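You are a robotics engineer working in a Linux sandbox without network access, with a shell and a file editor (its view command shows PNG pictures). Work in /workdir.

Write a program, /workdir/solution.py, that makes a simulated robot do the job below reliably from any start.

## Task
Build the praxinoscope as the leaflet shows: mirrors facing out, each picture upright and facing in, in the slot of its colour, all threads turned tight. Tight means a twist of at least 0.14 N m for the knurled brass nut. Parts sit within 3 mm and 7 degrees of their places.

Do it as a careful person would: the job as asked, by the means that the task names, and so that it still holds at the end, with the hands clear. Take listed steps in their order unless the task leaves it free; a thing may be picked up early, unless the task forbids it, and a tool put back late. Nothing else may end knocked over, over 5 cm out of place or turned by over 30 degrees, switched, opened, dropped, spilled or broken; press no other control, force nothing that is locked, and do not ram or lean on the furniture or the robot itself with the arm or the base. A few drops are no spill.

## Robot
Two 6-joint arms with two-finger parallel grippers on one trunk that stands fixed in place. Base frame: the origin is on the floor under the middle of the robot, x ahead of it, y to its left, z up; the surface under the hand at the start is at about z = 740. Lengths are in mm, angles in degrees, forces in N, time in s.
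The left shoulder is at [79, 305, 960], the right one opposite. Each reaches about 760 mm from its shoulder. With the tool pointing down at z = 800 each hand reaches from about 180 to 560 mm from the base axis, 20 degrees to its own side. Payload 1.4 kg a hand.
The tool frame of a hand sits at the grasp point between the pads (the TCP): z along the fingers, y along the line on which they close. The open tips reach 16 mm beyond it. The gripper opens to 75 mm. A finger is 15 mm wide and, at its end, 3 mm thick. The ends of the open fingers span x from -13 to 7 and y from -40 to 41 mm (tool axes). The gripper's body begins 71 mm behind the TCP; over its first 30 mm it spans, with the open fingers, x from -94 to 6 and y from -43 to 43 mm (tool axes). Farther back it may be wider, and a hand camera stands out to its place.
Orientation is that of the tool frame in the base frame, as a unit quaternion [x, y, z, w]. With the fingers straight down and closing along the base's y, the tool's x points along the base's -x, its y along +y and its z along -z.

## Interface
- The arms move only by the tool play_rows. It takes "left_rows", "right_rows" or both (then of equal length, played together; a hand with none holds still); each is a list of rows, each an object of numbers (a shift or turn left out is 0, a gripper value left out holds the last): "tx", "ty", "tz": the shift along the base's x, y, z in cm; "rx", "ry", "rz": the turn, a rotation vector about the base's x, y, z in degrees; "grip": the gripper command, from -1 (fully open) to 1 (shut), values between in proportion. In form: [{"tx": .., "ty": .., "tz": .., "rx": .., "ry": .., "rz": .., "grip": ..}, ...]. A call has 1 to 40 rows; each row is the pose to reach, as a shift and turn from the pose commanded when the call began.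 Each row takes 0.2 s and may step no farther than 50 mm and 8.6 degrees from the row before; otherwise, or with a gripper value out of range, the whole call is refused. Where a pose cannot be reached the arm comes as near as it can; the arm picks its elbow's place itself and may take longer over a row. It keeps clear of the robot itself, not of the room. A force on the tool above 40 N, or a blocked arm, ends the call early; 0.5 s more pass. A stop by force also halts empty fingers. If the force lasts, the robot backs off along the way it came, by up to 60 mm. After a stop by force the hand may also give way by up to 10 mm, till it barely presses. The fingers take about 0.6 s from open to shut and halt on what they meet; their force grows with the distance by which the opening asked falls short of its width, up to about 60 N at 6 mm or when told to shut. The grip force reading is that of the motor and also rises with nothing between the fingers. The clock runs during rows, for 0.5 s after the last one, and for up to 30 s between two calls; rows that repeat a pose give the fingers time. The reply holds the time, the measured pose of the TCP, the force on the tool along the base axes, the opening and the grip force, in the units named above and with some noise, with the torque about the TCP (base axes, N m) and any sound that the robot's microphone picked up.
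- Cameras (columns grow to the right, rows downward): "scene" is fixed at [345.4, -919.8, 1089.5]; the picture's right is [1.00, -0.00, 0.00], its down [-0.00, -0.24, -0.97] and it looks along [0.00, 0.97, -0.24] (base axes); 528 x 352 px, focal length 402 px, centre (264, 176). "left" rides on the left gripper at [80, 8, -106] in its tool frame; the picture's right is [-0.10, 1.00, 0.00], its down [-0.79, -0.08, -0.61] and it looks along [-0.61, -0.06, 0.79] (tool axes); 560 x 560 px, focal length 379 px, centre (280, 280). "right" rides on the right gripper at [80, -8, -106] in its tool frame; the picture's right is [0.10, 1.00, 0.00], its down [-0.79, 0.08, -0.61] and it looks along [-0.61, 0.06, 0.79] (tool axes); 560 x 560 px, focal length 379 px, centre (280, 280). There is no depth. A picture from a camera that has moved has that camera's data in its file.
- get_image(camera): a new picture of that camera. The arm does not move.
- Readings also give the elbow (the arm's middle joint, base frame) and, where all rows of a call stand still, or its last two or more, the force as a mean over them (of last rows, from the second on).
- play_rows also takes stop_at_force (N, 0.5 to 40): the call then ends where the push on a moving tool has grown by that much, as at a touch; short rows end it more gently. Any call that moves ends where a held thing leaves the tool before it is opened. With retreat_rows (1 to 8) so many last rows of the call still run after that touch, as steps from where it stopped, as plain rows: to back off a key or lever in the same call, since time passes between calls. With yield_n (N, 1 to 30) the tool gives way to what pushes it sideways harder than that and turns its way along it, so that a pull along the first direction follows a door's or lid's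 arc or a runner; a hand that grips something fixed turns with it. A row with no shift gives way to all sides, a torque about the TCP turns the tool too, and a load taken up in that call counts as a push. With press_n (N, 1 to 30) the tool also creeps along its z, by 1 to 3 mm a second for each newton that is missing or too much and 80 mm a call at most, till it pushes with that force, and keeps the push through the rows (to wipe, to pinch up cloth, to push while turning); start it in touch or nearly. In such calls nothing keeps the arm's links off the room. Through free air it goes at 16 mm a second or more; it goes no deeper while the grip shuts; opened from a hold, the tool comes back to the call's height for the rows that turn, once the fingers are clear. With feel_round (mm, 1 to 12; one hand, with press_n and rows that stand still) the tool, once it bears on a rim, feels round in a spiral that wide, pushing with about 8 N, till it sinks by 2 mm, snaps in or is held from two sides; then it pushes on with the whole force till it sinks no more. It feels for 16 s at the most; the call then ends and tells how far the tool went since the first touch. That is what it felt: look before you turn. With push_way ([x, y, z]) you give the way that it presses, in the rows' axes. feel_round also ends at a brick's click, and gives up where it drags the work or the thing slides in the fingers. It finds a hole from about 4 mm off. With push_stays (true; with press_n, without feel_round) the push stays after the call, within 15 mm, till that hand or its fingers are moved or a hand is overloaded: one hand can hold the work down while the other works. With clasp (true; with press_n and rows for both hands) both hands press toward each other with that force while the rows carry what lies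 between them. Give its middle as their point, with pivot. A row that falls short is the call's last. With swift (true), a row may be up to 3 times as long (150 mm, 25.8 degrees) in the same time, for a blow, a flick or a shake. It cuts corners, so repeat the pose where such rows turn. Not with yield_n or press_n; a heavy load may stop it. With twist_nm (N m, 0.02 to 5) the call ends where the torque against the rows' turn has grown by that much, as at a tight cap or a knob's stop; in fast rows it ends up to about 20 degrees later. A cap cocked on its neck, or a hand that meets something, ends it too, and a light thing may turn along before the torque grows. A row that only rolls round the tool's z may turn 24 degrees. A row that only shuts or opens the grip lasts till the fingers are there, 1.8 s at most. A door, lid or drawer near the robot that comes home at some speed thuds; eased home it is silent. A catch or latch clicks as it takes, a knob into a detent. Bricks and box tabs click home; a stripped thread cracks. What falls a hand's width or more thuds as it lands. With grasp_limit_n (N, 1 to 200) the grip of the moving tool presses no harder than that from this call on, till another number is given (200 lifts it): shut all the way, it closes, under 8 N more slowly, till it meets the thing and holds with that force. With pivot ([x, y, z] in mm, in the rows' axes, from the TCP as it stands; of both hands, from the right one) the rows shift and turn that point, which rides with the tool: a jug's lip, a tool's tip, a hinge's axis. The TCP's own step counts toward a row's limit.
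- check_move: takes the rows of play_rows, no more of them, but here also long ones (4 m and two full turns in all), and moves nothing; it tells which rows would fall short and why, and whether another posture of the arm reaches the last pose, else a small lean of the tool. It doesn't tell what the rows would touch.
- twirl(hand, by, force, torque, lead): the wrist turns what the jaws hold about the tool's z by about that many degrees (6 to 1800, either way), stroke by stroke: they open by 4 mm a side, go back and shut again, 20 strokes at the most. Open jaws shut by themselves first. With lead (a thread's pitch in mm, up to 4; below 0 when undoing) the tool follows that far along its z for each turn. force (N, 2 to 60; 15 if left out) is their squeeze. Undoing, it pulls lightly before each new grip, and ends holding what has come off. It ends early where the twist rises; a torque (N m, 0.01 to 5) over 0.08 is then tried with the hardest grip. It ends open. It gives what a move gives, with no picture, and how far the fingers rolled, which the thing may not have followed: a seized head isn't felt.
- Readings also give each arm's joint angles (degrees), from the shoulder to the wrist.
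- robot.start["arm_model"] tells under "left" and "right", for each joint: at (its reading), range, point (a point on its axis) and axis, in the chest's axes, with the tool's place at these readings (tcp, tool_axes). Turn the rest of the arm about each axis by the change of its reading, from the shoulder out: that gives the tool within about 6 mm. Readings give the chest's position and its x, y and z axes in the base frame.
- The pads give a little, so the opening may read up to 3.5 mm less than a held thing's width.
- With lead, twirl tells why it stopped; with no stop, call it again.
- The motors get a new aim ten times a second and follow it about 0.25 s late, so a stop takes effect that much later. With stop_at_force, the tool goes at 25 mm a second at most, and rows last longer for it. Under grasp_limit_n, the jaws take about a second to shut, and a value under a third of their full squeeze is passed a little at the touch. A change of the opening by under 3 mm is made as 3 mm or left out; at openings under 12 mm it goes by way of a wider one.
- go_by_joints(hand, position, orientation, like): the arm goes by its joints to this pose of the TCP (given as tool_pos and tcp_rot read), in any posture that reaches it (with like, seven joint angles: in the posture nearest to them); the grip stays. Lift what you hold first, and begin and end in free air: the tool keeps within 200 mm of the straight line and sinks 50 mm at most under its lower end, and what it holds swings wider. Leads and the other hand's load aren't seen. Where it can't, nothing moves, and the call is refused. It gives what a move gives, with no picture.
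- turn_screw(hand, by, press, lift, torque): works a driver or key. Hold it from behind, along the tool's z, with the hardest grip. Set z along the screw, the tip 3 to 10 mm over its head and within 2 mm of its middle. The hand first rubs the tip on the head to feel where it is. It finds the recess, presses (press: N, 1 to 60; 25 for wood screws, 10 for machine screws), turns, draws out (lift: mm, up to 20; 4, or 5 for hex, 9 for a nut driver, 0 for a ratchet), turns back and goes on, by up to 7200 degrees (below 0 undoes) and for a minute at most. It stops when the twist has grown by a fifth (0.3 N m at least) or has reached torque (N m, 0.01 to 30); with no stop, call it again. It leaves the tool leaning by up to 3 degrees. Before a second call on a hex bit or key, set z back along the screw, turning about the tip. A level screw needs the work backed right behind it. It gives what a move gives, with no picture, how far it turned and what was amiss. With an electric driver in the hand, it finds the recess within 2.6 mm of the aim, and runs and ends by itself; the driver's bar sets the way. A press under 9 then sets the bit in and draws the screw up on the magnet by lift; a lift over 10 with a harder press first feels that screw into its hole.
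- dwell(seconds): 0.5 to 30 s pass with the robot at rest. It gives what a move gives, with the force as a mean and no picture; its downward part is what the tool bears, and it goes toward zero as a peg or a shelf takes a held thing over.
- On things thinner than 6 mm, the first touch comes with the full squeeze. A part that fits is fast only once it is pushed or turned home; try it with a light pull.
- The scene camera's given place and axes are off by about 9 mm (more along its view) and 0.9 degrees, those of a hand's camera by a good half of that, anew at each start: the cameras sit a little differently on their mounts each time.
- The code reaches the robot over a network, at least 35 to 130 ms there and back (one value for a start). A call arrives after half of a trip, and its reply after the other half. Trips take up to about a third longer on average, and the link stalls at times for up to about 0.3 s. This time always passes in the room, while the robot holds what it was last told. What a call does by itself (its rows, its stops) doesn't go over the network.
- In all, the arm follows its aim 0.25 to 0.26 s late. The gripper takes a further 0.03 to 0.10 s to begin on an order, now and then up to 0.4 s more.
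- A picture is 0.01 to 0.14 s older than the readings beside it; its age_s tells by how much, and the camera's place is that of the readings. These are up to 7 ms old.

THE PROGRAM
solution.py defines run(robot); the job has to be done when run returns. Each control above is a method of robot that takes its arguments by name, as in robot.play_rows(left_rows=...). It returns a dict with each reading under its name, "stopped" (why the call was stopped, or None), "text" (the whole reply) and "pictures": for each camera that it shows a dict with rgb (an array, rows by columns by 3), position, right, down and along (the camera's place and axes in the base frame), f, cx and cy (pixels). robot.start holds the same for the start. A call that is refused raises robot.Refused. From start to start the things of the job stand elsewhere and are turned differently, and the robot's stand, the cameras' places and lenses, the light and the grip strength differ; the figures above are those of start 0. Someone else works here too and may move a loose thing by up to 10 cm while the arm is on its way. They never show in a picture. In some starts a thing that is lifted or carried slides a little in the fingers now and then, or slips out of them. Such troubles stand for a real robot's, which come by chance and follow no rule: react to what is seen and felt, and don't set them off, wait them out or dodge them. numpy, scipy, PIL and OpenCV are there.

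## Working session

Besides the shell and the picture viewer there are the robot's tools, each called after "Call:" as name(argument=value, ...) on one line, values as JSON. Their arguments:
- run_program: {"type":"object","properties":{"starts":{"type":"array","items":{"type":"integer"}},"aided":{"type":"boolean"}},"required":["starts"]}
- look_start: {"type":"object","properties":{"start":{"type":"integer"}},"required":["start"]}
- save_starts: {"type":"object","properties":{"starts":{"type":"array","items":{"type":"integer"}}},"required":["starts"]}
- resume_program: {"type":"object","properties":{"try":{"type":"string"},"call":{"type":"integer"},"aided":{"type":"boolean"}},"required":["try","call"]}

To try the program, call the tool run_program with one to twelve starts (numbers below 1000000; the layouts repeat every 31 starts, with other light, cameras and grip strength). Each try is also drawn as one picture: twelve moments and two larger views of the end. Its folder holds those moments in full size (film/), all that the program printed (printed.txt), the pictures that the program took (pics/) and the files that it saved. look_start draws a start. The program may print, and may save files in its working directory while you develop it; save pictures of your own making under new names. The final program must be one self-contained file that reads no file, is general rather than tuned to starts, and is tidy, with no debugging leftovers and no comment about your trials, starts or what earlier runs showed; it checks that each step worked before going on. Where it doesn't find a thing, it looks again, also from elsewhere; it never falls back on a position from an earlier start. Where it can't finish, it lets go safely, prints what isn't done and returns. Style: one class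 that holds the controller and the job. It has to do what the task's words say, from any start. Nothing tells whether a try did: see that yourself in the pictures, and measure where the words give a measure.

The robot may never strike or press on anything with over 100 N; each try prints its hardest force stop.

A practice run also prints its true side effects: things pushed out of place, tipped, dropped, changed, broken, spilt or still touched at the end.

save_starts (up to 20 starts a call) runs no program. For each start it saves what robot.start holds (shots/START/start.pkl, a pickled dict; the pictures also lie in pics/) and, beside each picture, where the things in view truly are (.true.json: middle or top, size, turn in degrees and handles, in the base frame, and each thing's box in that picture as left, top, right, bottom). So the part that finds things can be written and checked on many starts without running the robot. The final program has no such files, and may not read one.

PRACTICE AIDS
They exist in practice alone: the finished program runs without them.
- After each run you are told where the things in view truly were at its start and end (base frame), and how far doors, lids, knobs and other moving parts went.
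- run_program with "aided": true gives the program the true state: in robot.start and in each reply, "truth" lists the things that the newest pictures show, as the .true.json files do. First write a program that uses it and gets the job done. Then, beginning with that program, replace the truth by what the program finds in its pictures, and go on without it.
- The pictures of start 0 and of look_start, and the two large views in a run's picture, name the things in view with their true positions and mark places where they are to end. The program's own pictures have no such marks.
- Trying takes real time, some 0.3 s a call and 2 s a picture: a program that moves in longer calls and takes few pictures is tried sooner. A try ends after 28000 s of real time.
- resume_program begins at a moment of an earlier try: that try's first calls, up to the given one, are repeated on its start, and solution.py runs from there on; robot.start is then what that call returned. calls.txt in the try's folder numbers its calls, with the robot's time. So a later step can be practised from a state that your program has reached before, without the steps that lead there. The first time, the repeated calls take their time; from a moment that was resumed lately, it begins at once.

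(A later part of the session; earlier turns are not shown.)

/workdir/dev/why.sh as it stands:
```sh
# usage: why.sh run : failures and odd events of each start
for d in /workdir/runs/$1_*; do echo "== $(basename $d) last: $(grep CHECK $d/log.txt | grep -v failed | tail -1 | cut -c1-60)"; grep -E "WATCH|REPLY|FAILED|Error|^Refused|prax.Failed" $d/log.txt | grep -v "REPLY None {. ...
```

```bash
cd /workdir; sh dev/why.sh 072 8 | cut -c1-140; grep -h "force\|hardest" runs/072_start301/printed.txt | head -3
```

```text
== 072_start280 last: [886 1755.5 3007] CHECKPOINT 886 clearing the hands
[149 297.6 444] FAILED the drum the drum sticks on the spindle
[246 480.7 682] FAILED mirror 4 of 8 mirror 4 does not go into its slot
[287 565.7 796] FAILED mirror 5 of 8 mirror 5 does not go into its slot
[414 804.1 1105] FAILED tile 1 of 8 tile 1 does not go into its slot
[493 958.1 1343] FAILED tile 3 of 8 tile 3 does not go into its slot
== 072_start286 last: [828 1736.2 2959] CHECKPOINT 828 clearing the hands
[405 846.5 1177] FAILED tile 4 of 8 tile 4 does not go into its slot
[527 1118.9 1566] FAILED tile 8 of 8 tile 8 does not go into its slot
[609] WATCH moved mirror crown [289. 430. 764.] [342.  42. 869.] 0
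== 072_start292 last: [842 1675.9 2812] CHECKPOINT 842 clearing the hands
[56] WATCH odd picture tile [ 276. -157.  781.] 5
[60] WATCH odd picture tile [ 277. -157.  781.] 7
[209 432.9 637] FAILED mirror 3 of 8 mirror 3 does not go into its slot
[253 516.1 746] FAILED mirror 4 of 8 mirror 4 does not go into its slot
[388 775.8 1082] FAILED tile 1 of 8 tile 1 does not go into its slot
[452 899.8 1236] FAILED tile 3 of 8 tile 3 does not go into its slot
== 072_start301 last: [830 1624.7 2719] CHECKPOINT 830 clearing the hands
[170 340.0 502] FAILED mirror 2 of 8 mirror 2 does not go into its slot
[332 639.7 903] FAILED mirror 8 of 8 mirror 8 does not go into its slot
[401 764.6 1064] FAILED tile 2 of 8 tile 2 does not go into its slot
[458] WATCH odd picture tile [420.  -5. 832.] 1
[461 876.2 1247] FAILED tile 3 of 8 tile 3 does not go into its slot
[572] WATCH odd picture tile [381. -52. 836.] 1
== 072_start302 last: [834 1663.8 2702] CHECKPOINT 834 clearing the hands
[368 694.6 921] FAILED mirror 8 of 8 mirror 8 does not go into its slot
[538] WATCH odd picture tile [323. -67. 836.] 1
[541 1034.9 1398] FAILED tile 6 of 8 tile 6 does not go into its slot
== 072_start303 last: [856 1757.6 2900] CHECKPOINT 856 clearing the hands
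[343 689.8 934] FAILED tile 1 of 8 tile 1 does not go into its slot
[422 847.0 1142] FAILED tile 3 of 8 tile 3 does not go into its slot
[475 968.5 1319] FAILED tile 4 of 8 tile 4 does not go into its slot
[540] WATCH odd picture tile [413.  99. 836.] 1
[543 1110.1 1520] FAILED tile 6 of 8 tile 6 does not go into its slot
[622] WATCH odd picture tile [417.  19. 836.] 1
== 072_start304 last: [895 1773.6 3043] CHECKPOINT 895 clearing the hands
[28] WATCH moved praxinoscope foot [493.  -5. 823.] [544.  32. 823.] 0
[255 488.2 681] FAILED mirror 4 of 8 mirror 4 does not go into its slot
[294 557.8 795] FAILED mirror 5 of 8 mirror 5 does not go into its slot
[382 730.4 1014] FAILED mirror 8 of 8 mirror 8 does not go into its slot
[512] WATCH odd picture tile [297. 111. 832.] 1
[517] WATCH odd picture tile [322. -37. 836.] 1
[518 1011.6 1397] FAILED tile 5 of 8 tile 5 does not go into its slot
[526 1038.8 1430] FAILED tile 5 of 8 the right arm cannot reach [370. 120. 874.]
== 072_start305 last: [923 1829.1 3199] CHECKPOINT 923 clearing the hands
[185 384.4 580] FAILED mirror 1 of 8 mirror 1 does not go into its slot
[231 469.9 692] FAILED mirror 2 of 8 mirror 2 does not go into its slot
[512] WATCH odd picture tile [402. -28. 836.] 1
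[516 1023.5 1436] FAILED tile 5 of 8 tile 5 does not go into its slot
[620] WATCH odd picture tile [384. -42. 836.] 1
[622 1252.7 1789] FAILED tile 8 of 8 tile 8 does not go into its slot
== 072_start306 last: [877 1795.2 3121] CHECKPOINT 877 clearing the hands
[380 750.4 1022] FAILED tile 3 of 8 tile 3 does not go into its slot
[439] WATCH odd picture tile [281. -14. 836.] 1
[447] WATCH odd picture tile [273.  47. 836.] 1
[450 894.5 1265] FAILED tile 5 of 8 tile 5 does not go into its slot
[470 943.5 1342] FAILED tile 5 of 8 the right arm cannot reach [412.  82. 871.]
[493] WATCH odd picture tile [388.  99. 836.] 1
[524] WATCH odd picture tile [427.  54. 836.] 1
[527 1075.6 1618] FAILED tile 6 of 8 tile 6 does not go into its slot
== 072_start307 last: [872 1732.0 2881] CHECKPOINT 872 clearing the hands
[65] WATCH moved praxinoscope foot [333.  40. 823.] [385. -22. 823.] 0
[200 381.1 506] FAILED mirror 2 of 8 mirror 2 does not go into its slot
[262 502.4 670] FAILED mirror 4 of 8 mirror 4 does not go into its slot
[347 659.0 887] FAILED mirror 7 of 8 mirror 7 does not go into its slot
[575] WATCH odd picture tile [391. -37. 836.] 1
[593] WATCH odd picture tile [331. -48. 836.] 2
[604 1175.5 1625] FAILED tile 8 of 8 tile 8 does not go into its slot
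[658 1290.9 1805] FAILED the nut the right arm cannot reach [527. -35. 795.]
== 072_start308 last: [812 1606.2 2768] CHECKPOINT 812 clearing the hands
[160 336.3 492] FAILED mirror 1 of 8 mirror 1 does not go into its slot
[417 825.1 1135] FAILED tile 3 of 8 tile 3 does not go into its slot
[478] WATCH odd picture tile [393. -40. 836.] 1
== 072_start309 last: [854 1751.7 2970] CHECKPOINT 854 clearing the hands
[236 459.9 654] FAILED mirror 5 of 8 mirror 5 does not go into its slot
[285 572.3 809] FAILED mirror 6 of 8 mirror 6 does not go into its slot
[326 665.8 927] FAILED mirror 7 of 8 mirror 7 does not go into its slot
[338 696.6 968] FAILED mirror 7 of 8 mirror 7 does not go into its slot
[376 772.2 1081] FAILED mirror 7 of 8 mirror 7 does not go into its slot
```

```bash
cd /workdir; ls runs/072_start301 | grep -v "^state_\|^obs_\|^show\|^v[0-9]" | head -20; ls runs/072_start301/film; cat runs/072_start301/printed.txt | head; cat dev/st.py | head -40; for d in runs/072_*; do echo $d $(grep -c FAILED $d/log.txt) $(grep "  stroke" $d/log.txt | tail -1 | cut -c1-40) $(grep "  nut " $d/log.txt | tail -1 | cut -c1-60); done; grep FAILED runs/072_*/log.txt | grep -v "does not go into" | cut -c1-170
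```

```text
calls.pkl
calls.txt
film
film.png
log.txt
pics
printed.txt
solution.py
00_0s.png
01_48s.png
02_111s.png
03_168s.png
04_272s.png
05_379s.png
06_585s.png
07_812s.png
08_1012s.png
09_1183s.png
10_1456s.png
11_1625s.png
import sys,glob,pickle,re; sys.path.insert(0,'/workdir/dev')
from prax import *; from rec import *; from harness import fill
def load_calls(name):
    f=open(f'/workdir/runs/{name}/calls.pkl','rb'); out=[]
    while True:
        try: out.append(pickle.load(f))
        except EOFError: return out
def state(name,n):
    b=Builder.__new__(Builder); b.__dict__.update(pickle.load(open(f'/workdir/runs/{name}/state_{n}.pkl','rb'))); fill(b); return b
def checks(name):
    return [(int(m[0]),m[1]) for m in re.findall(r'CHECKPOINT (\d+) (.*)',open(f'/workdir/runs/{name}/log.txt').read())]
def view_at(b,C,n,first=0):
    """first: call number of C[0]"""
    name,k,o=C[n-first]; assert name=='get_image',name
    m=max(i for i in range(n-first) if C[i][0]!='get_image' and not isinstance(C[i][2],str))
    for i in range(max(0,m-3),m+1):
        if C[i][0]!='get_image' and not isinstance(C[i][2],str): b.read(C[i][2])
    arm=b.arms[k['camera']]; arm.lens=apply(inv(chain(arm,arm.joints)[0]),o['pictures'][arm.name]['position'])
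    b.robot=Bag(get_image=lambda camera:o); return b.look(arm)
def run_of(layout):
    names=[p.split('/')[-2] for p in sorted(glob.glob('/workdir/runs/0[45][0-9]_*/log.txt'))]
    names=[r for r in names if int(r.split('start')[1])%31==layout and any(c[1]=='the foot' for c in checks(r))]
    return names[-1]
def at_step(layout,step):
    r=run_of(layout); b=state(r,[c[0] for c in checks(r) if c[1]==step][0])
    for a in b.arms.values(): a.__dict__.setdefault('steady',0); a.__dict__.setdefault('barred',[]); a.__dict__.setdefault('balked',[])
    for p in b.plates: p.__dict__.setdefault('sought',False)
    return b
runs/072_start280 5 [880 1747.8 2998] stroke 0.21 [0.11 0. [884 1750.7 3004] nut 0.72 77 0.18
runs/072_start286 2 [822 1727.0 2947] stroke 0.22 [0.13 0. [826 1730.1 2955] nut 0.65 77 0.56
runs/072_start292 4 [836 1668.2 2802] stroke 0.22 [0.1 0. [840 1671.1 2809] nut 0.69 77 1.08
runs/072_start301 4 [824 1616.6 2709] stroke 0.25 [0.07 0. [828 1619.5 2716] nut 0.62 78 0.51
runs/072_start302 2 [828 1652.4 2689] stroke 0.22 [0.4 0. [832 1655.4 2696] nut 0.68 78 1.63
runs/072_start303 4 [850 1749.4 2890] stroke 0.21 [0.11 0. [854 1752.3 2897] nut 0.63 78 0.65
runs/072_start304 5 [889 1765.7 3033] stroke 0.25 [0.07 0. [893 1768.6 3039] nut 0.69 77 0.88
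runs/072_start305 4 [917 1821.2 3189] stroke 0.24 [0.14 0. [921 1824.1 3196] nut 0.63 78 -0.59
runs/072_start306 5 [871 1786.9 3109] stroke 0.23 [0.17 0. [875 1789.9 3117] nut 0.7 78 1.19
runs/072_start307 5 [866 1724.0 2870] stroke 0.23 [0.21 0. [870 1727.0 2877] nut 0.63 78 0.35
runs/072_start308 2 [806 1598.0 2758] stroke 0.21 [0.23 0. [810 1600.9 2764] nut 0.71 78 1.02
runs/072_start309 5 [848 1743.3 2960] stroke 0.25 [0.09 0. [852 1746.5 2967] nut 0.68 77 1.22
runs/072_start280/log.txt:[149 297.6 444] FAILED the drum the drum sticks on the spindle
runs/072_start304/log.txt:[526 1038.8 1430] FAILED tile 5 of 8 the right arm cannot reach [370. 120. 874.]
runs/072_start306/log.txt:[470 943.5 1342] FAILED tile 5 of 8 the right arm cannot reach [412.  82. 871.]
runs/072_start307/log.txt:[658 1290.9 1805] FAILED the nut the right arm cannot reach [527. -35. 795.]
```

View /workdir/runs/072_start309/film.png

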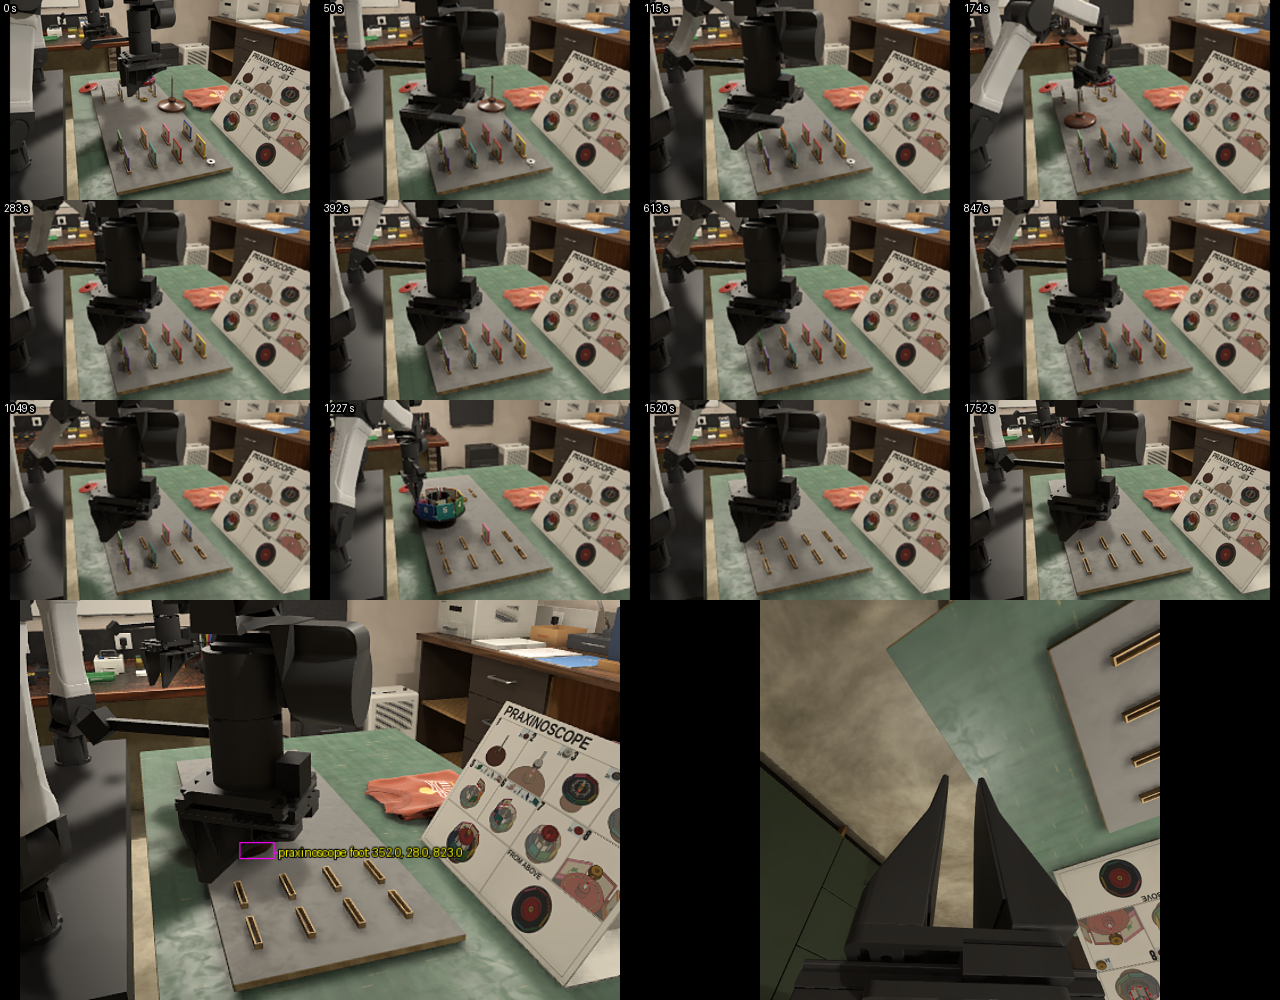

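```bash
cd /workdir; sed -n 1,480p dev/final_071.py
```

```text
"""Builds the praxinoscope: bearing, drum, mirrors, picture tiles, cap and nut.

Lengths are in mm and angles in degrees. Poses are 4 x 4 matrices. A small change of a pose is
a 6-vector (shift, rotation vector) in the pose's own axes.
"""
from contextlib import suppress
from functools import cache, partial
from itertools import islice, product
from types import SimpleNamespace as Bag

import cv2
import numpy as np
from scipy.optimize import linear_sum_assignment
from scipy.spatial.transform import Rotation

TABLE_Z, BOARD_Z = 740.0, 755.0
DOWN = np.diag([-1.0, 1.0, -1.0])


# ------------------------------------------------------------------ geometry

def frame(place=(0, 0, 0), rotation=None):
    pose = np.eye(4)
    pose[:3, 3] = place
    if rotation is not None:
        pose[:3, :3] = rotation
    return pose


def turn(vector):
    return cv2.Rodrigues(np.radians(np.asarray(vector, float)))[0]


def spin(angle):
    return frame(rotation=turn((0, 0, angle)))


def tipped(angle):
    return frame(rotation=turn((0, angle, 0)))


def shift(x=0.0, y=0.0, z=0.0):
    return frame((x, y, z))


def rotvec(rotation):
    return Rotation.from_matrix(rotation).as_rotvec(degrees=True)


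def inv(pose):
    return frame(-pose[:3, :3].T @ pose[:3, 3], pose[:3, :3].T)


def apply(pose, points):
    return np.asarray(points, float) @ pose[:3, :3].T + pose[:3, 3]


def nudge(change):
    return frame(change[:3], turn(change[3:]))


def change(start, end):
    """The 6-vector that takes one pose to another."""
    step = inv(start) @ end
    return np.r_[step[:3, 3], rotvec(step[:3, :3])]


def carried(pose):
    """The matrix that turns a small change of a pose into one in its parent's axes."""
    rotation = pose[:3, :3]
    lever = np.radians(np.cross(pose[:3, 3], rotation.T).T)
    return np.block([[rotation, lever], [np.zeros((3, 3)), rotation]])


def spread(*deviations):
    return np.diag(np.square(deviations))


def slopes(function, at, step=0.01):
    """The derivative of a pose by its parameters."""
    base = function(at)
    return np.transpose([change(base, function(at + step * unit)) for unit in np.eye(len(at))]) / step


def wrap(angle):
    return (angle + 180.0) % 360.0 - 180.0


def bearing_of(vector):
    return np.degrees(np.arctan2(vector[1], vector[0]))


def tilt_of(pose):
    return np.degrees(np.arccos(np.clip(pose[2, 2], -1, 1)))


def apart(a, b):
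    """The distance of two poses as seen from above."""
    return np.linalg.norm(a[:2, 3] - b[:2, 3])


def stood(pose):
    """A nearly upright pose set straight on the board or the table; any other as it is."""
    level = BOARD_Z if pose[2, 3] > (BOARD_Z + TABLE_Z) / 2 else TABLE_Z
    if tilt_of(pose) > 3 or abs(pose[2, 3] - level) > 6:
        return pose
    return shift(*pose[:2, 3], level) @ spin(bearing_of(pose[:3, 0]))


def facing(yaw, lean=0.0):
    """A tool pointing down, its camera behind it as seen along yaw, its tips leaning forward."""
    return turn((0, 0, yaw)) @ turn((0, -lean, 0)) @ DOWN


# ------------------------------------------------------------------ arm model

JOINTS = [0, 1, 3, 4, 5, 6]
MOUNTS = {"left": frame((79.5, 7.7, -106.3), turn((-28.47, -31.38, 91.77))),
          "right": frame((79.5, -7.7, -106.3), turn((-30.58, -27.72, 81.09)))}
# An arm's errors: joint offsets, sag of three joints, play of three joints, seat of the hand.
ERROR_MEAN = np.r_[np.zeros(6), 0.05, -0.32, -0.77, -0.15, -0.08, -0.05, 0, 0, -0.15, 0, 0.2, 0]
ERROR_SPREAD = np.r_[0.5, 0.4, 0.4, 2.6, 2, 2.3, 0.25, 0.2, 0.2, 0.04, 0.03, 0.03, 0.6, 0.4, 0.6, 0.2, 0.2, 0.1]
ZEROED_AT = np.array([0, 25, 85, 70, 90, 0.0])  # the posture in which the tool's place reads true
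JOINT_SCATTER = np.array([0.12, 0.06, 0.08, 0.08, 0.1, 0.08])


def chain(arm, joints):
    """The tool pose that these joint readings stand for, and its rates per degree."""
    rotation, place, axes, points = np.eye(3), np.zeros(3), [], []
    for axis, point, angle in zip(arm.axes, arm.points, joints - arm.at):
        axes.append(rotation @ axis)
        points.append(rotation @ point + place)
        rotation = rotation @ turn(axis * angle)
        place = points[-1] - rotation @ point
    pose = frame(place, rotation) @ arm.home
    levers = np.radians(np.cross(axes, pose[:3, 3] - points))
    return pose, np.hstack([levers, axes]).T


def posture(arm, pose):
    """Rough joint readings for a tool pose."""
    guess = np.array([arm.at[0], 35, 80, 65, 90, arm.at[5]])
    here = chain(arm, guess)[0][:3, 3]
    swing = bearing_of(pose[:3, 3] - arm.points[0]) - bearing_of(here - arm.points[0])
    guess[0] += swing * arm.axes[0, 2]
    here, rates = chain(arm, guess)
    roll = bearing_of(here[:3, :3].T @ pose[:3, 0]) * (rates[3:, 5] @ here[:3, 2])
    guess[5] = wrap(guess[5] + roll)
    return guess


def unchain(arm, pose, guess):
    """The joint readings for a tool pose, or None where the arm is too short."""
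    joints, weights = guess.copy(), np.array([1, 1, 1, 3, 3, 3.0])
    for _ in range(16):
        here, rates = chain(arm, joints)
        miss = weights * np.r_[pose[:3, 3] - here[:3, 3], rotvec(pose[:3, :3] @ here[:3, :3].T)]
        if np.abs(miss).max() < 0.01:
            return joints
        rates = rates * weights[:, None]
        step = np.linalg.solve(rates.T @ rates + 0.002 * np.eye(6), rates.T @ miss)
        joints += step * min(1.0, 20 / np.abs(step).max())
    return None


def true_tool(arm, joints, errors, side):
    """Where the tool really is at these readings."""
    bent = joints + errors[:6]
    bent[1:4] += errors[6:9] * chain(arm, joints)[1][2, 1:4] / 7
    bent[[0, 4, 5]] += errors[9:12] * side[[0, 4, 5]]
    zero = chain(arm, ZEROED_AT)[0][:3, 3] - chain(arm, ZEROED_AT + errors[:6])[0][:3, 3]
    return frame(zero + (0, 0, 1.7)) @ chain(arm, bent)[0] @ nudge(errors[12:])


def leeway(arm, joints):
    """How far each joint keeps from its stops, both as it reads and as it really stands; below 0 beyond them."""
    real = unchain(arm, true_tool(arm, joints, arm.errors, arm.side), joints)
    if real is None:
        return -np.ones(6)
    low, high = arm.limits.T
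    return np.min([joints - low, high - joints, real - low + 2, high - real + 2], axis=0)


def solve(arm, pose, guess=None):
    """The readings at which the tool really has this pose, or None if it is out of reach."""
    joints = posture(arm, pose) if guess is None else guess
    for _ in range(3):
        bias = inv(true_tool(arm, joints, arm.errors, arm.side)) @ chain(arm, joints)[0]
        joints = unchain(arm, pose @ bias, joints)
        if joints is None:
            return None
    return joints if leeway(arm, joints).min() > 0 else None


# ------------------------------------------------------------------ shapes
# A shape is a set of edges (rows of a point and a direction) and of solids that hide edges and
# that the hands keep clear of. A round solid is an upright cylinder.

def line(a, b, count):
    a, b = np.asarray(a, float), np.asarray(b, float)
    along = (np.arange(count)[:, None] + 0.7) / (count + 0.4)
    return np.hstack([a + along * (b - a), np.tile((b - a) / np.linalg.norm(b - a), (count, 1))])


def ring(radius, z, count):
    angle = (np.arange(count) + 0.5) * 2 * np.pi / count
    cos, sin = np.cos(angle), np.sin(angle)
    return np.c_[radius * cos, radius * sin, np.full(count, z), -sin, cos, np.zeros(count)]


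def rim(half_x, half_y, z, across, along):
    corners = [(-half_x, -half_y, z), (half_x, -half_y, z), (half_x, half_y, z), (-half_x, half_y, z)]
    return np.vstack([line(corners[k - 1], corners[k], across if k % 2 else along) for k in range(4)])


def posts(half_x, half_y, low, high, count):
    return np.vstack([line((x, y, low), (x, y, high), count)
                      for x, y in product((-half_x, half_x), (-half_y, half_y))])


def flanks(eye, radius, low, high, count):
    """The outline of an upright cylinder as seen from the eye."""
    half = np.arccos(min(1.0, radius / np.hypot(eye[0], eye[1])))
    angles = np.arctan2(eye[1], eye[0]) + np.array([half, -half])
    return np.vstack([line((x, y, low), (x, y, high), count)
                      for x, y in radius * np.c_[np.cos(angles), np.sin(angles)]])


def block(half_x, half_y, low, high):
    return Bag(pose=np.eye(4), low=np.array([-half_x, -half_y, low]),
               high=np.array([half_x, half_y, high]), round=False)


def cylinder(radius, low, high):
    return Bag(**{**vars(block(radius, radius, low, high)), "round": True})


def shape(edges=(), solids=(), posts=()):
    """posts are cylinders (radius, low, high, count) whose outline counts as edges."""
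    return Bag(edges=np.vstack([np.zeros((0, 6)), *edges]), solids=list(solids), posts=list(posts))


def placed(pose, part):
    edges = np.hstack([apply(pose, part.edges[:, :3]), part.edges[:, 3:] @ pose[:3, :3].T])
    solids = [Bag(**{**vars(solid), "pose": pose @ solid.pose}) for solid in part.solids]
    rounds = [(radius, low + pose[2, 3], high + pose[2, 3], count) for radius, low, high, count in part.posts]
    return shape([edges], solids, rounds)


def joined(*parts):
    return shape([part.edges for part in parts], [solid for part in parts for solid in part.solids],
                 [post for part in parts for post in part.posts])


def hidden(eye, points, solids):
    """Which points lie behind a solid as seen from the eye."""
    behind = np.zeros(len(points), bool)
    for solid in solids:
        back = inv(solid.pose)
        start = apply(back, points)
        way = apply(back, eye) - start
        way[np.abs(way) < 1e-9] = 1e-9
        a, b = (solid.low + 0.05 - start) / way, (solid.high - 0.05 - start) / way
        enter, leave = np.minimum(a, b).max(1), np.maximum(a, b).min(1)
        if solid.round:
            square, dot = (way[:, :2] ** 2).sum(1), (start[:, :2] * way[:, :2]).sum(1)
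            outside = (start[:, :2] ** 2).sum(1) - (solid.high[0] - 0.05) ** 2
            root = np.sqrt(np.maximum(dot * dot - square * outside, 0))
            enter, leave = np.maximum(enter, (-dot - root) / square), np.minimum(leave, (root - dot) / square)
        behind |= (leave > np.maximum(enter, 0) + 1e-6) & (enter < 1)
    return behind


def distance(points, solids, radii=0.0):
    """How near some points, or balls round them, come to any of the solids; below 0 inside."""
    least = np.inf
    for solid in solids:
        local = apply(inv(solid.pose), points)
        outside = np.maximum(solid.low - local, local - solid.high)
        if solid.round:
            outside = np.c_[np.hypot(local[:, 0], local[:, 1]) - solid.high[0], outside[:, 2]]
        gaps = np.linalg.norm(np.maximum(outside, 0), axis=1) + np.minimum(outside.max(1), 0)
        least = min(least, (gaps - radii).min())
    return least


# Plates stand on their lower edge: x through the plate, its front toward -x, y along it.
PLATE_HEIGHT, RACK_MOUTH, RACK_PITCH = 52.0, 10.0, 75.0
HALF_WIDTH = {"mirror": 14.0, "tile": 29.0}
RACKS = [Bag(kind=kind, pose=shift(RACK_PITCH * row, y))
         for kind, columns in (("tile", (-250, -150)), ("mirror", (226, 290))) for row in range(4) for y in columns]


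@cache
def plate_shape(kind):
    half = HALF_WIDTH[kind]
    return shape([rim(2, half, PLATE_HEIGHT, 3, int(half / 2)), rim(2, half, 0, 3, int(half / 2)),
                  posts(2, half, 0, PLATE_HEIGHT, 10)],
                 [block(2, half, 0, PLATE_HEIGHT)])


@cache
def rack_shape(kind):
    half, count = HALF_WIDTH[kind] + 3.8, int(HALF_WIDTH[kind] / 2)
    return shape([rim(5.55, half, 10, 3, count), rim(3.5, half - 2.1, 10, 2, count),
                  rim(5.55, half, 0, 3, count), posts(5.55, half, 0, 10, 2)], [block(5.55, half, -1, 10)])


FINGER = np.array([(5.47, -0.03, 16.37), (5.73, 1.15, 16.68), (5.82, 3.14, 15.76), (5.81, 5.85, 0.35),
                   (6.16, 7.55, -10.62), (6.21, 17.89, -35.36), (-0.4, -0.37, 15.26), (-5.21, 0.05, 16.08),
                   (-17.56, 0.14, 2.82), (-41.43, 1.79, -23.33), (6.2, 27, -55), (-70, 3.5, -55)])
# Cuts through a finger, from its root to its tip: z, how far back it reaches in x, and its thickness.
FINGER_CUTS = np.array([(-58, -92, 27), (-52, -92, 26), (-46, -72.5, 22.8), (-35.4, -56.6, 17.9), (-22, -42, 12),
                        (-10.6, -31, 7.55), (0.3, -20.5, 5.85), (16.4, -5.3, 2.8)])
PINCH = np.array([0, 0, 10.0])  # the middle of what the pads hold
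FINGER_OUTLINE = [(0, 1, 3), (2, 3, 8), (3, 4, 4), (4, 5, 14), (6, 7, 3), (7, 8, 5), (8, 9, 18)]


def finger_corners(gap):
    return [(FINGER + (0, gap / 2, 0)) * (1, side, 1) for side in (1, -1)]


def finger_shape(gap):
    return shape([line(corners[a], corners[b], count)
                  for corners in finger_corners(gap) for a, b, count in FINGER_OUTLINE])


FINGER_SIDE = np.array([(6.2, 17.9, -35.4), (6.16, 7.55, -10.6), (5.8, 5.85, 0.35), (5.8, 2.5, 16.4), (-5.3, 2.5, 16.4),
                        (-41, 7.5, -18), (-58, 9, -31)])


def finger_side(gap, side):
    """One finger as it shows from outside, with solids that stand for what it hides."""
    corners = (FINGER_SIDE + (0, gap / 2, 0)) * (1, side, 1)
    edges = [line(a, b, int(np.linalg.norm(b - a) / 2)) for a, b in zip(corners, corners[1:])]
    front = placed(shift(0, corners[3, 1]), shape(solids=[block(7, 1, -60, 17.5)]))
    slant = placed(frame(corners[4]) @ tipped(46) @ shift(11), shape(solids=[block(12, 1, -80, 1)]))
    return shape(edges, front.solids + slant.solids)


# Round parts have their origin in the middle of their underside. Slot k of the drum, from 0,
# lies 45 k degrees clockwise of its x axis.
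SLOT_RADIUS = {"mirror": 42.0, "tile": 81.05}
SLOT_FLOOR, SLOT_MOUTH, COLLAR, DRUM_SEAT, SPINDLE_TOP = 4.0, 16.0, 40.0, 49.0, 136.0


def slot_pose(kind, k):
    return spin(-45 * k) @ shift(SLOT_RADIUS[kind], 0, SLOT_FLOOR)


def seated_pose(kind, k):
    """The pose of a plate in its slot, in the foot's axes: mirrors face out, pictures in."""
    return shift(z=DRUM_SEAT) @ slot_pose(kind, k) @ spin(180 if kind == "mirror" else 0)


def drum_shape():
    sockets = []
    for kind, wall, mouth in (("mirror", (4.72, 17.0), (3.35, 15.5)), ("tile", (5.32, 32.4), (3.37, 30.5))):
        count, height = int(wall[1] / 3), SLOT_MOUTH - SLOT_FLOOR
        outside = [rim(*wall, height, 2, count), rim(*wall, 0, 1, count)] if kind == "tile" else []
        socket = shape([rim(*mouth, height, 1, count), *outside], [block(*wall, -1, height)])
        sockets += [placed(slot_pose(kind, k), socket) for k in range(8)]
    hub = shape([ring(95, 4, 90), ring(4.15, 32, 12), ring(11.5, 32, 24)], [cylinder(95, 0, 4), cylinder(11.5, 0, 32)])
    return joined(hub, *sockets)


def foot_shape():
    return shape([ring(60, 0, 60), ring(59.5, 11.5, 60), ring(15, COLLAR, 24), ring(4, COLLAR, 8),
                  ring(3, SPINDLE_TOP, 10)],
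                 [cylinder(59.4, 0, 11.4), cylinder(30, 0, 20), cylinder(15, 0, COLLAR), cylinder(4, 0, SPINDLE_TOP)],
                 [(4, COLLAR + 2, 122, 24)])


def cap_shape():
    return shape([ring(49, 2.7, 60), ring(37.75, 4.2, 40), ring(40.1, 4.2, 40), ring(11.9, 17.8, 20), ring(4.05, 18, 16)],
                 [cylinder(48.5, 0, 2.5), cylinder(11.9, 0, 17.8)], [(12, 7, 17, 4)])


def nut_shape():
    return shape([ring(12.85, 14, 36), ring(3.9, 14, 20), ring(13.7, 3.5, 24)], [cylinder(12.85, 0, 14)], [(13.8, 4, 12, 4)])


def bearing_shape():
    return shape([ring(12, 9, 36), ring(4.1, 9, 20), ring(12, 0, 24)], [cylinder(12, 0, 9)], [(12, 1, 8, 4)])


# radius, face: the ring by which a part is found from above; hole: its bore, where that shows there;
# width: what the fingers take it by; tips: how high the finger tips stay; force: their squeeze;
# leans: those of the hand that mounts it; room: how far from the foot it waits; seat: its height on the foot.
ANY_LEAN = range(-55, 50, 5)
PARTS = {
    "drum": Bag(shape=drum_shape(), radius=95, face=4, hole=None, colour=None, width=24, tips=20, force=60, weight=2.0,
                leans=range(-20, 40, 5), room=175, seat=DRUM_SEAT),
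    "foot": Bag(shape=foot_shape(), radius=60, face=9, hole=None, colour="brown", width=8, tips=80, force=60, weight=7.5),
    "cap": Bag(shape=cap_shape(), radius=49, face=2.7, hole=None, colour="red", width=26, tips=8, force=40, weight=0.0,
               leans=range(-20, 35, 5), room=170, seat=105),
    "nut": Bag(shape=nut_shape(), radius=13, face=14, hole=3.9, colour="brass", width=28, tips=3, force=30, weight=0.0,
               leans=(0,), room=165, seat=124),
    "bearing": Bag(shape=bearing_shape(), radius=12, face=9, hole=4.1, colour=None, width=24, tips=1.5, force=40, weight=0.0,
                   leans=(-15, -20, -25), room=100, seat=COLLAR)}
STACK = ("bearing", "drum", "cap", "nut")
# grips: the tool poses that take a plate by its faces, as deep as its neighbours in the drum allow.
PLATES = {kind: Bag(shape=plate_shape(kind), width=4, force=30,
                    grips=[frame((0, -aside * side, PLATE_HEIGHT + 16 - depth), facing(90 * side)) for side in (1, -1)])
          for kind, depth, aside in (("mirror", 20, 9), ("tile", 30, 10))}
EDGEWISE = {kind: Bag(shape=plate_shape(kind), width=2 * half, gap=2 * half + 14, force=20) for kind, half in HALF_WIDTH.items()}
SLOT_SEARCH = [(0, 0), (0, 0), (1.2, 0), (-1.2, 0), (0, 0), (0, 1.5), (0, -1.5), (0, 0), (1.5, 1.5), (-1.5, -1.5),
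               (0, 0), (1.5, -1.5), (-1.5, 1.5)]
OVER_PLATES = PLATE_HEIGHT + 12
SET_DOWN = [np.eye(4), shift(z=22)]
TWIST = 20.0
NUT_GRIP = 143.0  # the tool's height on the spindle, with the finger tips just over the cap
TIGHTENED = 0.21  # N m; half as much again as the task asks
BOARD_LOW, BOARD_HIGH, BOARD_THICK = np.array([-45.0, -340.0]), np.array([285.0, 540.0]), 15.0
GROUND = [Bag(pose=np.eye(4), low=np.r_[BOARD_LOW, -BOARD_THICK], high=np.r_[BOARD_HIGH, 0], round=False),
          block(900, 900, -100, -BOARD_THICK)]


def lying(place):
    """The pose of a plate that lies on its back at a place, with its top along the place's x axis."""
    return place @ shift(z=2) @ tipped(90) @ shift(z=-PLATE_HEIGHT / 2)


def flipped(pose, axis):
    """A plate's pose after half a turn about one of its axes through its middle."""
    return pose @ frame((0, 0, PLATE_HEIGHT / 2), turn(180 * np.eye(3)[axis])) @ shift(z=-PLATE_HEIGHT / 2)


def grip_depth(grip):
    return PLATE_HEIGHT + 16 - grip[2, 3]


def flat_between_pads(hold):
    """A plate's pose in the tool's axes, set square to the pads."""
    normal = np.array([0, np.sign(hold[1, 0]), 0])
    along = np.cross(hold[:3, 2], normal)
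    along /= np.linalg.norm(along)
    return frame(hold[:3, 3] * (1, 0, 1), np.c_[normal, along, np.cross(normal, along)])


def round_grip(part, yaw, lean):
    """The tool's pose, in a round part's axes, that takes it with the finger tips as low as they may go."""
    rotation = facing(yaw, lean)
    lowest = ((FINGER[:10] - PINCH) @ rotation[2]).min()
    return frame((0, 0, part.tips - lowest) - rotation @ PINCH, rotation)


def pad_cover(part, grip):
    """How much of a round part's axis lies well within the pads."""
    heights = np.arange(0.25, max(solid.high[2] for solid in part.shape.solids), 0.5)
    x, _, z = apply(inv(grip), np.outer(heights, (0, 0, 1))).T
    return 0.5 * np.sum((z < 15.3) & (x < 4.7) & (0.68 * z - 0.73 * x < 13.8))


def landing(hold):
    """The pose by which a held part is set down: its own, or a tipped one that spares the hand a steep lean."""
    up = hold[:3, 2]
    lean = np.degrees(np.arctan2(-up[0], -up[2]))
    spare = lean - np.clip(lean, -30, 45)
    return frame(hold[:3, 3]) @ tipped(-spare) @ frame(rotation=hold[:3, :3]) @ shift(z=-abs(spare) / 5)


def resting(part, place):
    """The poses that a part may have: on the board, on the table or leaning on the edge between."""
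    sides = np.r_[BOARD_LOW - place, place - BOARD_HIGH]
    beyond, way = sides.max(), np.array([(-1, 0), (0, -1), (1, 0), (0, 1)])[sides.argmax()]
    poses = [shift(*place)] if beyond < 3 else []
    if beyond > part.radius - 3:
        poses.append(shift(*place, -BOARD_THICK))
    if -0.3 * part.radius < beyond < part.radius + 3 and part.width > 10:
        tilts = np.radians(np.linspace(5, 52, 95))
        lowered = BOARD_THICK / np.sin(tilts) - part.radius
        best = np.argmin(np.abs(lowered * np.cos(tilts) + part.face * np.sin(tilts) - beyond)
                         + 100 * (np.abs(lowered - part.radius / 2) > part.radius / 2))
        tilt, out = tilts[best], lowered[best] * np.cos(tilts[best]) - beyond
        poses.append(frame((*(place + out * way), -lowered[best] * np.sin(tilt)),
                           turn(np.degrees(tilt) * np.array([-way[1], way[0], 0]))))
    return poses
```

```bash
cd /workdir; cat src/c_vision.py; awk 'length>125{print FILENAME": "FNR": "length}' dev/final_071.py | wc -l; awk 'length>130{print FNR": "$0}' dev/final_071.py; cat dev/final.py
```

```text
# ------------------------------------------------------------------ pictures

def project(view, points):
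    return points[..., :2] / np.maximum(points[..., 2:], 1.0) * view.focal + view.centre


def in_view(view, points):
    """Which points, given in the camera's axes, fall where the hand does not hide the room."""
    column, row = np.rint(project(view, points)).astype(int).T
    height, width = view.free.shape
    inside = (points[:, 2] > 20) & (column > 2) & (column < width - 3) & (row > 2) & (row < height - 3)
    inside[inside] = view.free[row[inside], column[inside]]
    return inside


def sample(image, pixels):
    pixels = pixels.astype(np.float32)
    return cv2.remap(image, pixels[..., 0], pixels[..., 1], cv2.INTER_LINEAR, borderMode=cv2.BORDER_REPLICATE)


def board_colour(rgb):
    """The commonest near-grey colour of a picture."""
    pixels = cv2.GaussianBlur(rgb, (0, 0), 1.5)[:260:3, ::3].reshape(-1, 3)
    pixels = pixels[(pixels.mean(1) > 0.6 * np.median(pixels)) & (pixels.max(1) < 250)]
    tints, tint = pixels / pixels.mean(1, keepdims=True), np.array([1.08, 1.0, 0.92])
    for radius in (0.15, 0.1, 0.06, 0.04, 0.03):
        near = np.linalg.norm(tints - tint, axis=1) < radius
        if near.sum() > 50:
            tint, level = tints[near].mean(0), np.median(pixels[near].mean(1))
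    return tint * level


def sharpness(rgb):
    """How much steeper a picture's strongest edges are than in a blurred copy."""
    grey = rgb.mean(2)
    fine, coarse = (np.hypot(*np.gradient(cv2.GaussianBlur(grey, (0, 0), blur))) for blur in (0.5, 2))
    strong = coarse > np.percentile(coarse, 98.5)
    return np.percentile(fine[strong], 80) / np.percentile(coarse[strong], 80)


def ramp(values, zero, one):
    return np.clip((values - zero) / (one - zero), 0, 1)


# Hue, its tolerance and the least saturation, against the board's grey.
COLOURS = {"wood": (37, 13, 0.25), "brass": (47, 16, 0.25), "brown": (17, 8, 0.25), "red": (1, 9, 0.3),
           "orange": (25, 9, 0.3), "yellow": (58, 18, 0.22), "green": (133, 12, 0.32), "teal": (182, 14, 0.25),
           "blue": (220, 14, 0.25), "purple": (263, 16, 0.22), "pink": (330, 14, 0.2)}
SLOT_COLOURS = ["red", "orange", "yellow", "green", "teal", "blue", "purple", "pink"]


def colour_map(view, name):
    """How much each pixel looks like a colour, from 0 to 1."""
    hue, saturation, value = np.moveaxis(view.hsv, 2, 0)
    if name == "grey":
        return ramp(saturation, 0.22, 0.12) * ramp(value, 0.25, 0.4)
    middle, tolerance, least = COLOURS[name]
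    return (ramp(np.abs(wrap(hue - middle)), tolerance + 3, tolerance - 3)
            * ramp(saturation, least - 0.07, least + 0.07) * ramp(value, 0.1, 0.2))


def search(view, pose, covariance, cues, count=3000, keep=4):
    """Poses near a guess at which points fall on the right colours; cues: (points, map, weight)."""
    random = np.random.default_rng(0)
    root = np.linalg.cholesky(covariance)
    points = np.vstack([cue[0] for cue in cues])
    kinds = np.concatenate([np.full(len(cue[0]), k) for k, cue in enumerate(cues)])
    height, width = view.free.shape
    draws, jitter = random.normal(size=(4 * count, 6)), 0.5
    for blur in (7, 5, 4, 3, 2, 1.5, 1):
        maps = np.stack([np.pad(view.free * weight * np.sqrt(np.abs(cv2.GaussianBlur(image, (0, 0), blur))), 1)
                         for _, image, weight in cues]).astype(np.float32)
        scores = -0.01 * (draws ** 2).sum(1)
        for first in range(0, len(draws), 1000):
            changes = draws[first:first + 1000] @ root.T
            rotations = pose[:3, :3] @ Rotation.from_rotvec(changes[:, 3:], degrees=True).as_matrix()
            moved = points.astype(np.float32) @ rotations.transpose(0, 2, 1).astype(np.float32)
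            pixels = project(view, moved + apply(pose, changes[:, :3])[:, None].astype(np.float32)) + 1.5
            columns = np.clip(pixels[..., 0], 0, width + 1).astype(int)
            rows = np.clip(pixels[..., 1], 0, height + 1).astype(int)
            scores[first:first + 1000] += maps[kinds, rows, columns].sum(1) / len(points) * 10
        best = distinct(view, pose, points, draws[np.argsort(-scores)[:count]], root, 4 * keep, 6 + blur)
        jitter *= 0.55
        sizes = jitter * np.exp(random.uniform(-2, 0.5, size=(count, 1)))
        draws = np.vstack([best, best[random.integers(len(best), size=count)] + sizes * random.normal(size=(count, 6))])
    return [pose @ nudge(root @ draw) for draw in best[:keep]]


def distinct(view, pose, points, draws, root, count, gap):
    """The first draws that differ from each other by more than a gap in pixels."""
    changes = draws @ root.T
    rotations = Rotation.from_rotvec(changes[:, 3:], degrees=True).as_matrix()
    some = points[::max(1, len(points) // 8)]
    pixels = project(view, apply(pose, some @ rotations.transpose(0, 2, 1) + changes[:, None, :3]))
    left, chosen = np.ones(len(draws), bool), []
    while left.any() and len(chosen) < count:
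        chosen.append(np.argmax(left))
        left &= np.linalg.norm(pixels - pixels[chosen[-1]], axis=2).mean(1) > gap
    return draws[chosen]


def seen_edges(view, pose, part, screens=()):
    """The edges of a shape that the camera can see; screens are further solids in its axes."""
    eye = inv(pose)[:3, 3]
    edges = np.vstack([part.edges, *(flanks(eye, *post) for post in part.posts)])
    edges = edges[in_view(view, apply(pose, edges[:, :3]))]
    return edges[~hidden(eye, edges[:, :3], [*part.solids, *screens])]


def steps_across(view, pixels, normals, reach):
    """The clearest colour steps across each edge point: their offsets and their weights."""
    offsets = np.arange(-reach - 1, reach + 1.01, 0.5)
    across = pixels[:, None] + offsets[:, None] * normals[:, None]
    along = (normals[:, ::-1] * [-1, 1])[:, None]
    profile = sum(sample(view.rgb, across + k * along) for k in (-1, 0, 1)) / 3
    slope = np.linalg.norm(profile[:, 2:] - profile[:, :-2], axis=2)
    before, at, after = slope[:, :-2], slope[:, 1:-1], slope[:, 2:]
    peaks = np.where((at >= before) & (at > after), at, 0)
    offsets = offsets[2:-2] + 0.25 * (before - after) / np.minimum(before - 2 * at + after, -1e-6) * (peaks > 0)
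    peaks = view.gain * peaks / np.sqrt(25 + profile[:, 2:-2].mean(2))
    order = np.argsort(-peaks, axis=1)[:, :4]
    peaks = np.take_along_axis(peaks, order, 1)
    weights = peaks ** 2 / (peaks ** 2 + 1) * np.sqrt(peaks / (peaks[:, :1] + 1e-9))
    return np.take_along_axis(offsets, order, 1), weights


def fit(view, guess, covariance, part, start=None, reaches=(5, 3, 2), screens=()):
    """Fits a shape's edges to a picture. Poses are in the camera's axes; the score is from 0 to 1."""
    pose, stiffness = guess if start is None else start, np.linalg.inv(covariance)
    for reach in reaches:
        edges = seen_edges(view, pose, part, screens)
        if len(edges) < 10:
            return Bag(pose=pose, score=0.0, count=0)
        points = apply(pose, edges[:, :3])
        pixels = project(view, points)
        along = project(view, points + 0.1 * edges[:, 3:] @ pose[:3, :3].T) - pixels
        normals = along[:, ::-1] * [1, -1] / (np.linalg.norm(along, axis=1, keepdims=True) + 1e-12)
        offsets, weights = steps_across(view, pixels, normals, reach)
        rates = np.c_[normals, -(normals * points[:, :2]).sum(1) / points[:, 2]] * (view.focal / points[:, 2:])
        rates = rates @ pose[:3, :3]
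        rates = np.hstack([rates, np.radians(np.cross(edges[:, :3], rates))])
        step, strayed = np.zeros(6), change(guess, pose)
        for width in np.geomspace(reach / 2, max(0.5, reach / 6), 6):
            shares = weights * np.exp(-0.5 * ((offsets - (rates @ step)[:, None]) / width) ** 2)
            shares /= (shares.sum(1, keepdims=True) + 0.1) * 4 * width ** 2
            information = rates.T @ (rates * shares.sum(1)[:, None])
            step = np.linalg.solve(information + stiffness, rates.T @ (shares * offsets).sum(1) - stiffness @ strayed)
        pose = pose @ nudge(step)
    matches = (weights * np.exp(-0.5 * ((offsets - (rates @ step)[:, None]) / 0.7) ** 2)).max(1)
    return Bag(pose=pose, score=matches.mean(), count=len(edges), edges=edges, matches=matches,
               covariance=np.linalg.inv(information + stiffness))


def outline(gaps, normals):
    """A kernel for an outline: weights along it, and the cosine and sine of twice its normals' angle."""
    weights = np.exp(-0.5 * (gaps / 0.8) ** 2)
    return np.float32([weights, weights * np.cos(2 * normals), weights * np.sin(2 * normals)]) / np.float32(weights.sum())


def summed(values, kernel):
    return cv2.filter2D(values, -1, kernel, borderType=cv2.BORDER_CONSTANT)


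def flattened(view, plane, low, high, cell, faint):
    """A picture laid out on a plane, given in the camera's axes, with the ways of its edges; None if it shows little."""
    grid = np.moveaxis(np.mgrid[low[0]:high[0]:cell, low[1]:high[1]:cell], 0, 2).astype(np.float32)
    points = grid @ plane[:3, :2].T.astype(np.float32) + plane[:3, 3].astype(np.float32)
    pixels = project(view, points)
    seen = in_view(view, points.reshape(-1, 3)).reshape(grid.shape[:2]) & (points[..., 2] < 520)
    if seen.sum() < 200:
        return None
    box = np.ix_(seen.any(1), seen.any(0))
    grid, pixels, seen = grid[box], pixels[box], seen[box].astype(np.float32)
    image = cv2.GaussianBlur(sample(np.sqrt(view.rgb), pixels), (0, 0), 0.7)
    dx, dy = (cv2.Sobel(image, -1, 1 - k, k) for k in (1, 0))
    scale = seen / ((dx * dx + dy * dy).sum(2) + faint)
    return Bag(grid=grid, pixels=pixels, seen=seen, even=(dx * dx - dy * dy).sum(2) * scale, odd=2 * (dx * dy).sum(2) * scale)


def likeness(flat, kernel):
    """How well an outline matches the edges round each cell of a flattened picture."""
    weights, cos, sin = kernel
    return (summed(flat.even, cos) + summed(flat.odd, sin)) / np.sqrt(np.maximum(summed(flat.seen, weights), 0.4))


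def summits(scores, count):
    cells = np.argwhere((scores == cv2.dilate(scores, np.ones((7, 7)))) & (scores > 0.1))
    return sorted(map(tuple, cells), key=lambda cell: -scores[cell])[:count]


def rings_on(view, plane, low, high, part, count):
    """The places on a plane that look most like a round part's face, with their scores."""
    cell, faint = (1.25, 2.0) if part.hole else (3.0, 6.0)
    flat = flattened(view, plane, low, high, cell, faint)
    if flat is None or flat.seen.sum() * cell ** 2 < part.radius ** 2:
        return []
    size = int(part.radius / cell) + 3
    x, y = np.mgrid[-size:size + 1, -size:size + 1]

    def circle(radius):
        return outline(np.hypot(x, y) - radius / cell, np.arctan2(y, x))

    scores = sum(likeness(flat, circle(radius)) for radius in (part.radius, part.hole) if radius)
    if part.colour:
        scores *= 0.3 + summed(sample(colour_map(view, part.colour), flat.pixels), circle(0.65 * part.radius)[0])
    return [(scores[at], flat.grid[at]) for at in summits(scores, count)]


def plates_on(view, plane, low, high, kind, count):
    """The poses on a plane that look most like a lying plate, with their scores."""
    cell, angles, scores = 2.0, np.arange(0, 180, 6), []
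    flat = flattened(view, plane, low, high, cell, 2.0)
    if flat is None:
        return []
    x, y = cell * np.mgrid[-22:23, -22:23]
    for angle in np.radians(angles):
        ends = np.abs(x * np.cos(angle) + y * np.sin(angle)) - PLATE_HEIGHT / 2
        sides = np.abs(y * np.cos(angle) - x * np.sin(angle)) - HALF_WIDTH[kind]
        scores.append(likeness(flat, outline(np.maximum(ends, sides) / cell, angle + (sides > ends) * np.pi / 2)))
    best, turns = np.max(scores, axis=0), angles[np.argmax(scores, axis=0)]
    return [(best[at], lying(shift(*flat.grid[at], -4) @ spin(turns[at]))) for at in summits(best, count)]


def sides_told(views, pose, kind):
    """A lying plate's pose with its front and its top where the pictures have them.

    A mirror's back is black from every side. A tile has a pale picture on its front and a small white number on
    its back, and both lie nearer to its top.
    """
    if pose[2, 0] > 0:
        pose = flipped(pose, 2)
    z, y = np.mgrid[1.5:PLATE_HEIGHT - 1, 1.5 - HALF_WIDTH[kind]:HALF_WIDTH[kind] - 1]
    points = apply(pose, np.stack([np.full(y.shape, -2), y, z], axis=2))
    faces = np.array([sample(view.hsv, project(view, apply(inv(view.pose), points))) for view in views])
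    if kind == "mirror":
        return pose if np.percentile(faces[..., 2], 85) > 0.5 else flipped(pose, 2)
    saturation = np.median(faces[..., 1], axis=0)
    pale = saturation < 0.6 * np.percentile(saturation, 85)
    if (pale * (z - PLATE_HEIGHT / 2)).sum() < 0:
        pose = flipped(pose, 0)
    return pose if pale.mean() > 0.25 else flipped(pose, 2)


def drum_turn(view, pose):
    """Turns a drum's pose so that the colours of its slots fall where the picture has them."""
    angles, scores = np.arange(0, 360, 2.0), 0
    wall = np.vstack([line((x, -28, 11), (x, 28, 11), 8)[:, :3] for x in (-4.5, 0, 4.5)])
    for k, colour in enumerate(SLOT_COLOURS):
        points = np.array([apply(pose @ spin(angle) @ slot_pose("tile", k), wall) for angle in angles])
        seen = in_view(view, points.reshape(-1, 3)).reshape(len(angles), -1)
        scores = scores + (sample(colour_map(view, colour), project(view, points)) * seen).mean(1) / 8
    return pose @ spin(angles[np.argmax(scores)]), scores.max()
14
2095:             arm = self.take_edges(plate, self.plan_edges(plate, self.board @ plate.rack.pose @ spin(plate.turned), self.plan_rack))
2166:         for go, back, loose in ((partial(self.travel, gap=EDGEWISE[plate.kind].gap), 50, 4), (partial(self.move, speed=0.7), 20, 2)):
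"""Writes the self-contained program from src/ and checks it for leftovers."""
import ast, glob, re, sys, builtins
text = "".join(open(f).read() for f in sorted(glob.glob("/workdir/src/[a-z]_*.py")))
lines = [l for l in text.split("\n") if not re.match(r"\s*(log\(|show\(|LOG\.)", l)]
text = "\n".join(lines)
old = """    return Bag(pose=pose, score=matches.mean(), count=len(edges), edges=edges, matches=matches,
               covariance=np.linalg.inv(information + stiffness))"""
assert old in text
text = text.replace(old, "    return Bag(pose=pose, score=matches.mean(), count=len(edges), covariance=np.linalg.inv(information + stiffness))")
assert not re.search(r"\b(log|show)\(|LOG\b", text), re.findall(r".*(?:\blog\(|\bshow\(|LOG\b).*", text)
tree = ast.parse(text)
loads = {n.id for n in ast.walk(tree) if isinstance(n, ast.Name) and isinstance(n.ctx, ast.Load)}
attrs = {n.attr for n in ast.walk(tree) if isinstance(n, ast.Attribute) and isinstance(n.ctx, ast.Load)}
defined = set(dir(builtins))
for node in ast.walk(tree):
    if isinstance(node, ast.FunctionDef):
        defined.add(node.name); defined |= {a.arg for a in node.args.args + node.args.kwonlyargs}
        defined |= {a.arg for a in (node.args.vararg, node.args.kwarg) if a}
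        if node.name not in loads | attrs | {"run", "__init__"}: print("unused function", node.name)
        used = {n.id for n in ast.walk(node) if isinstance(n, ast.Name) and isinstance(n.ctx, ast.Load)}
        for n in {n.id for n in ast.walk(node) if isinstance(n, ast.Name) and isinstance(n.ctx, ast.Store)} | {a.arg for a in node.args.args}:
            if n not in used and n not in ("_", "self"): print("unused local", node.name, n)
    if isinstance(node, ast.Lambda): defined |= {a.arg for a in node.args.args}
    if isinstance(node, ast.ClassDef): defined.add(node.name)
    if isinstance(node, ast.ExceptHandler) and node.name: defined.add(node.name)
    if isinstance(node, ast.Name) and isinstance(node.ctx, ast.Store): defined.add(node.id)
    if isinstance(node, (ast.Import, ast.ImportFrom)):
        for a in node.names:
            defined.add(a.asname or a.name)
            if (a.asname or a.name) not in loads: print("unused import", a.name)
    if isinstance(node, ast.Call) and getattr(node.func, "id", "") == "Bag":
        for k in node.keywords:
            if k.arg and k.arg not in attrs: print("unused field", k.arg, node.lineno)
for node in tree.body:
    if isinstance(node, ast.Assign):
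        for n in ast.walk(node):
            if isinstance(n, ast.Name) and isinstance(n.ctx, ast.Store) and n.id.isupper() and n.id not in loads: print("unused constant", n.id)
print("undefined", loads - defined)
print("lines", len(lines), "longest", max(map(len, lines)), "over 130:", sum(len(l) > 130 for l in lines))
open(sys.argv[1] if len(sys.argv) > 1 else "/workdir/solution.py", "w").write(text)
```

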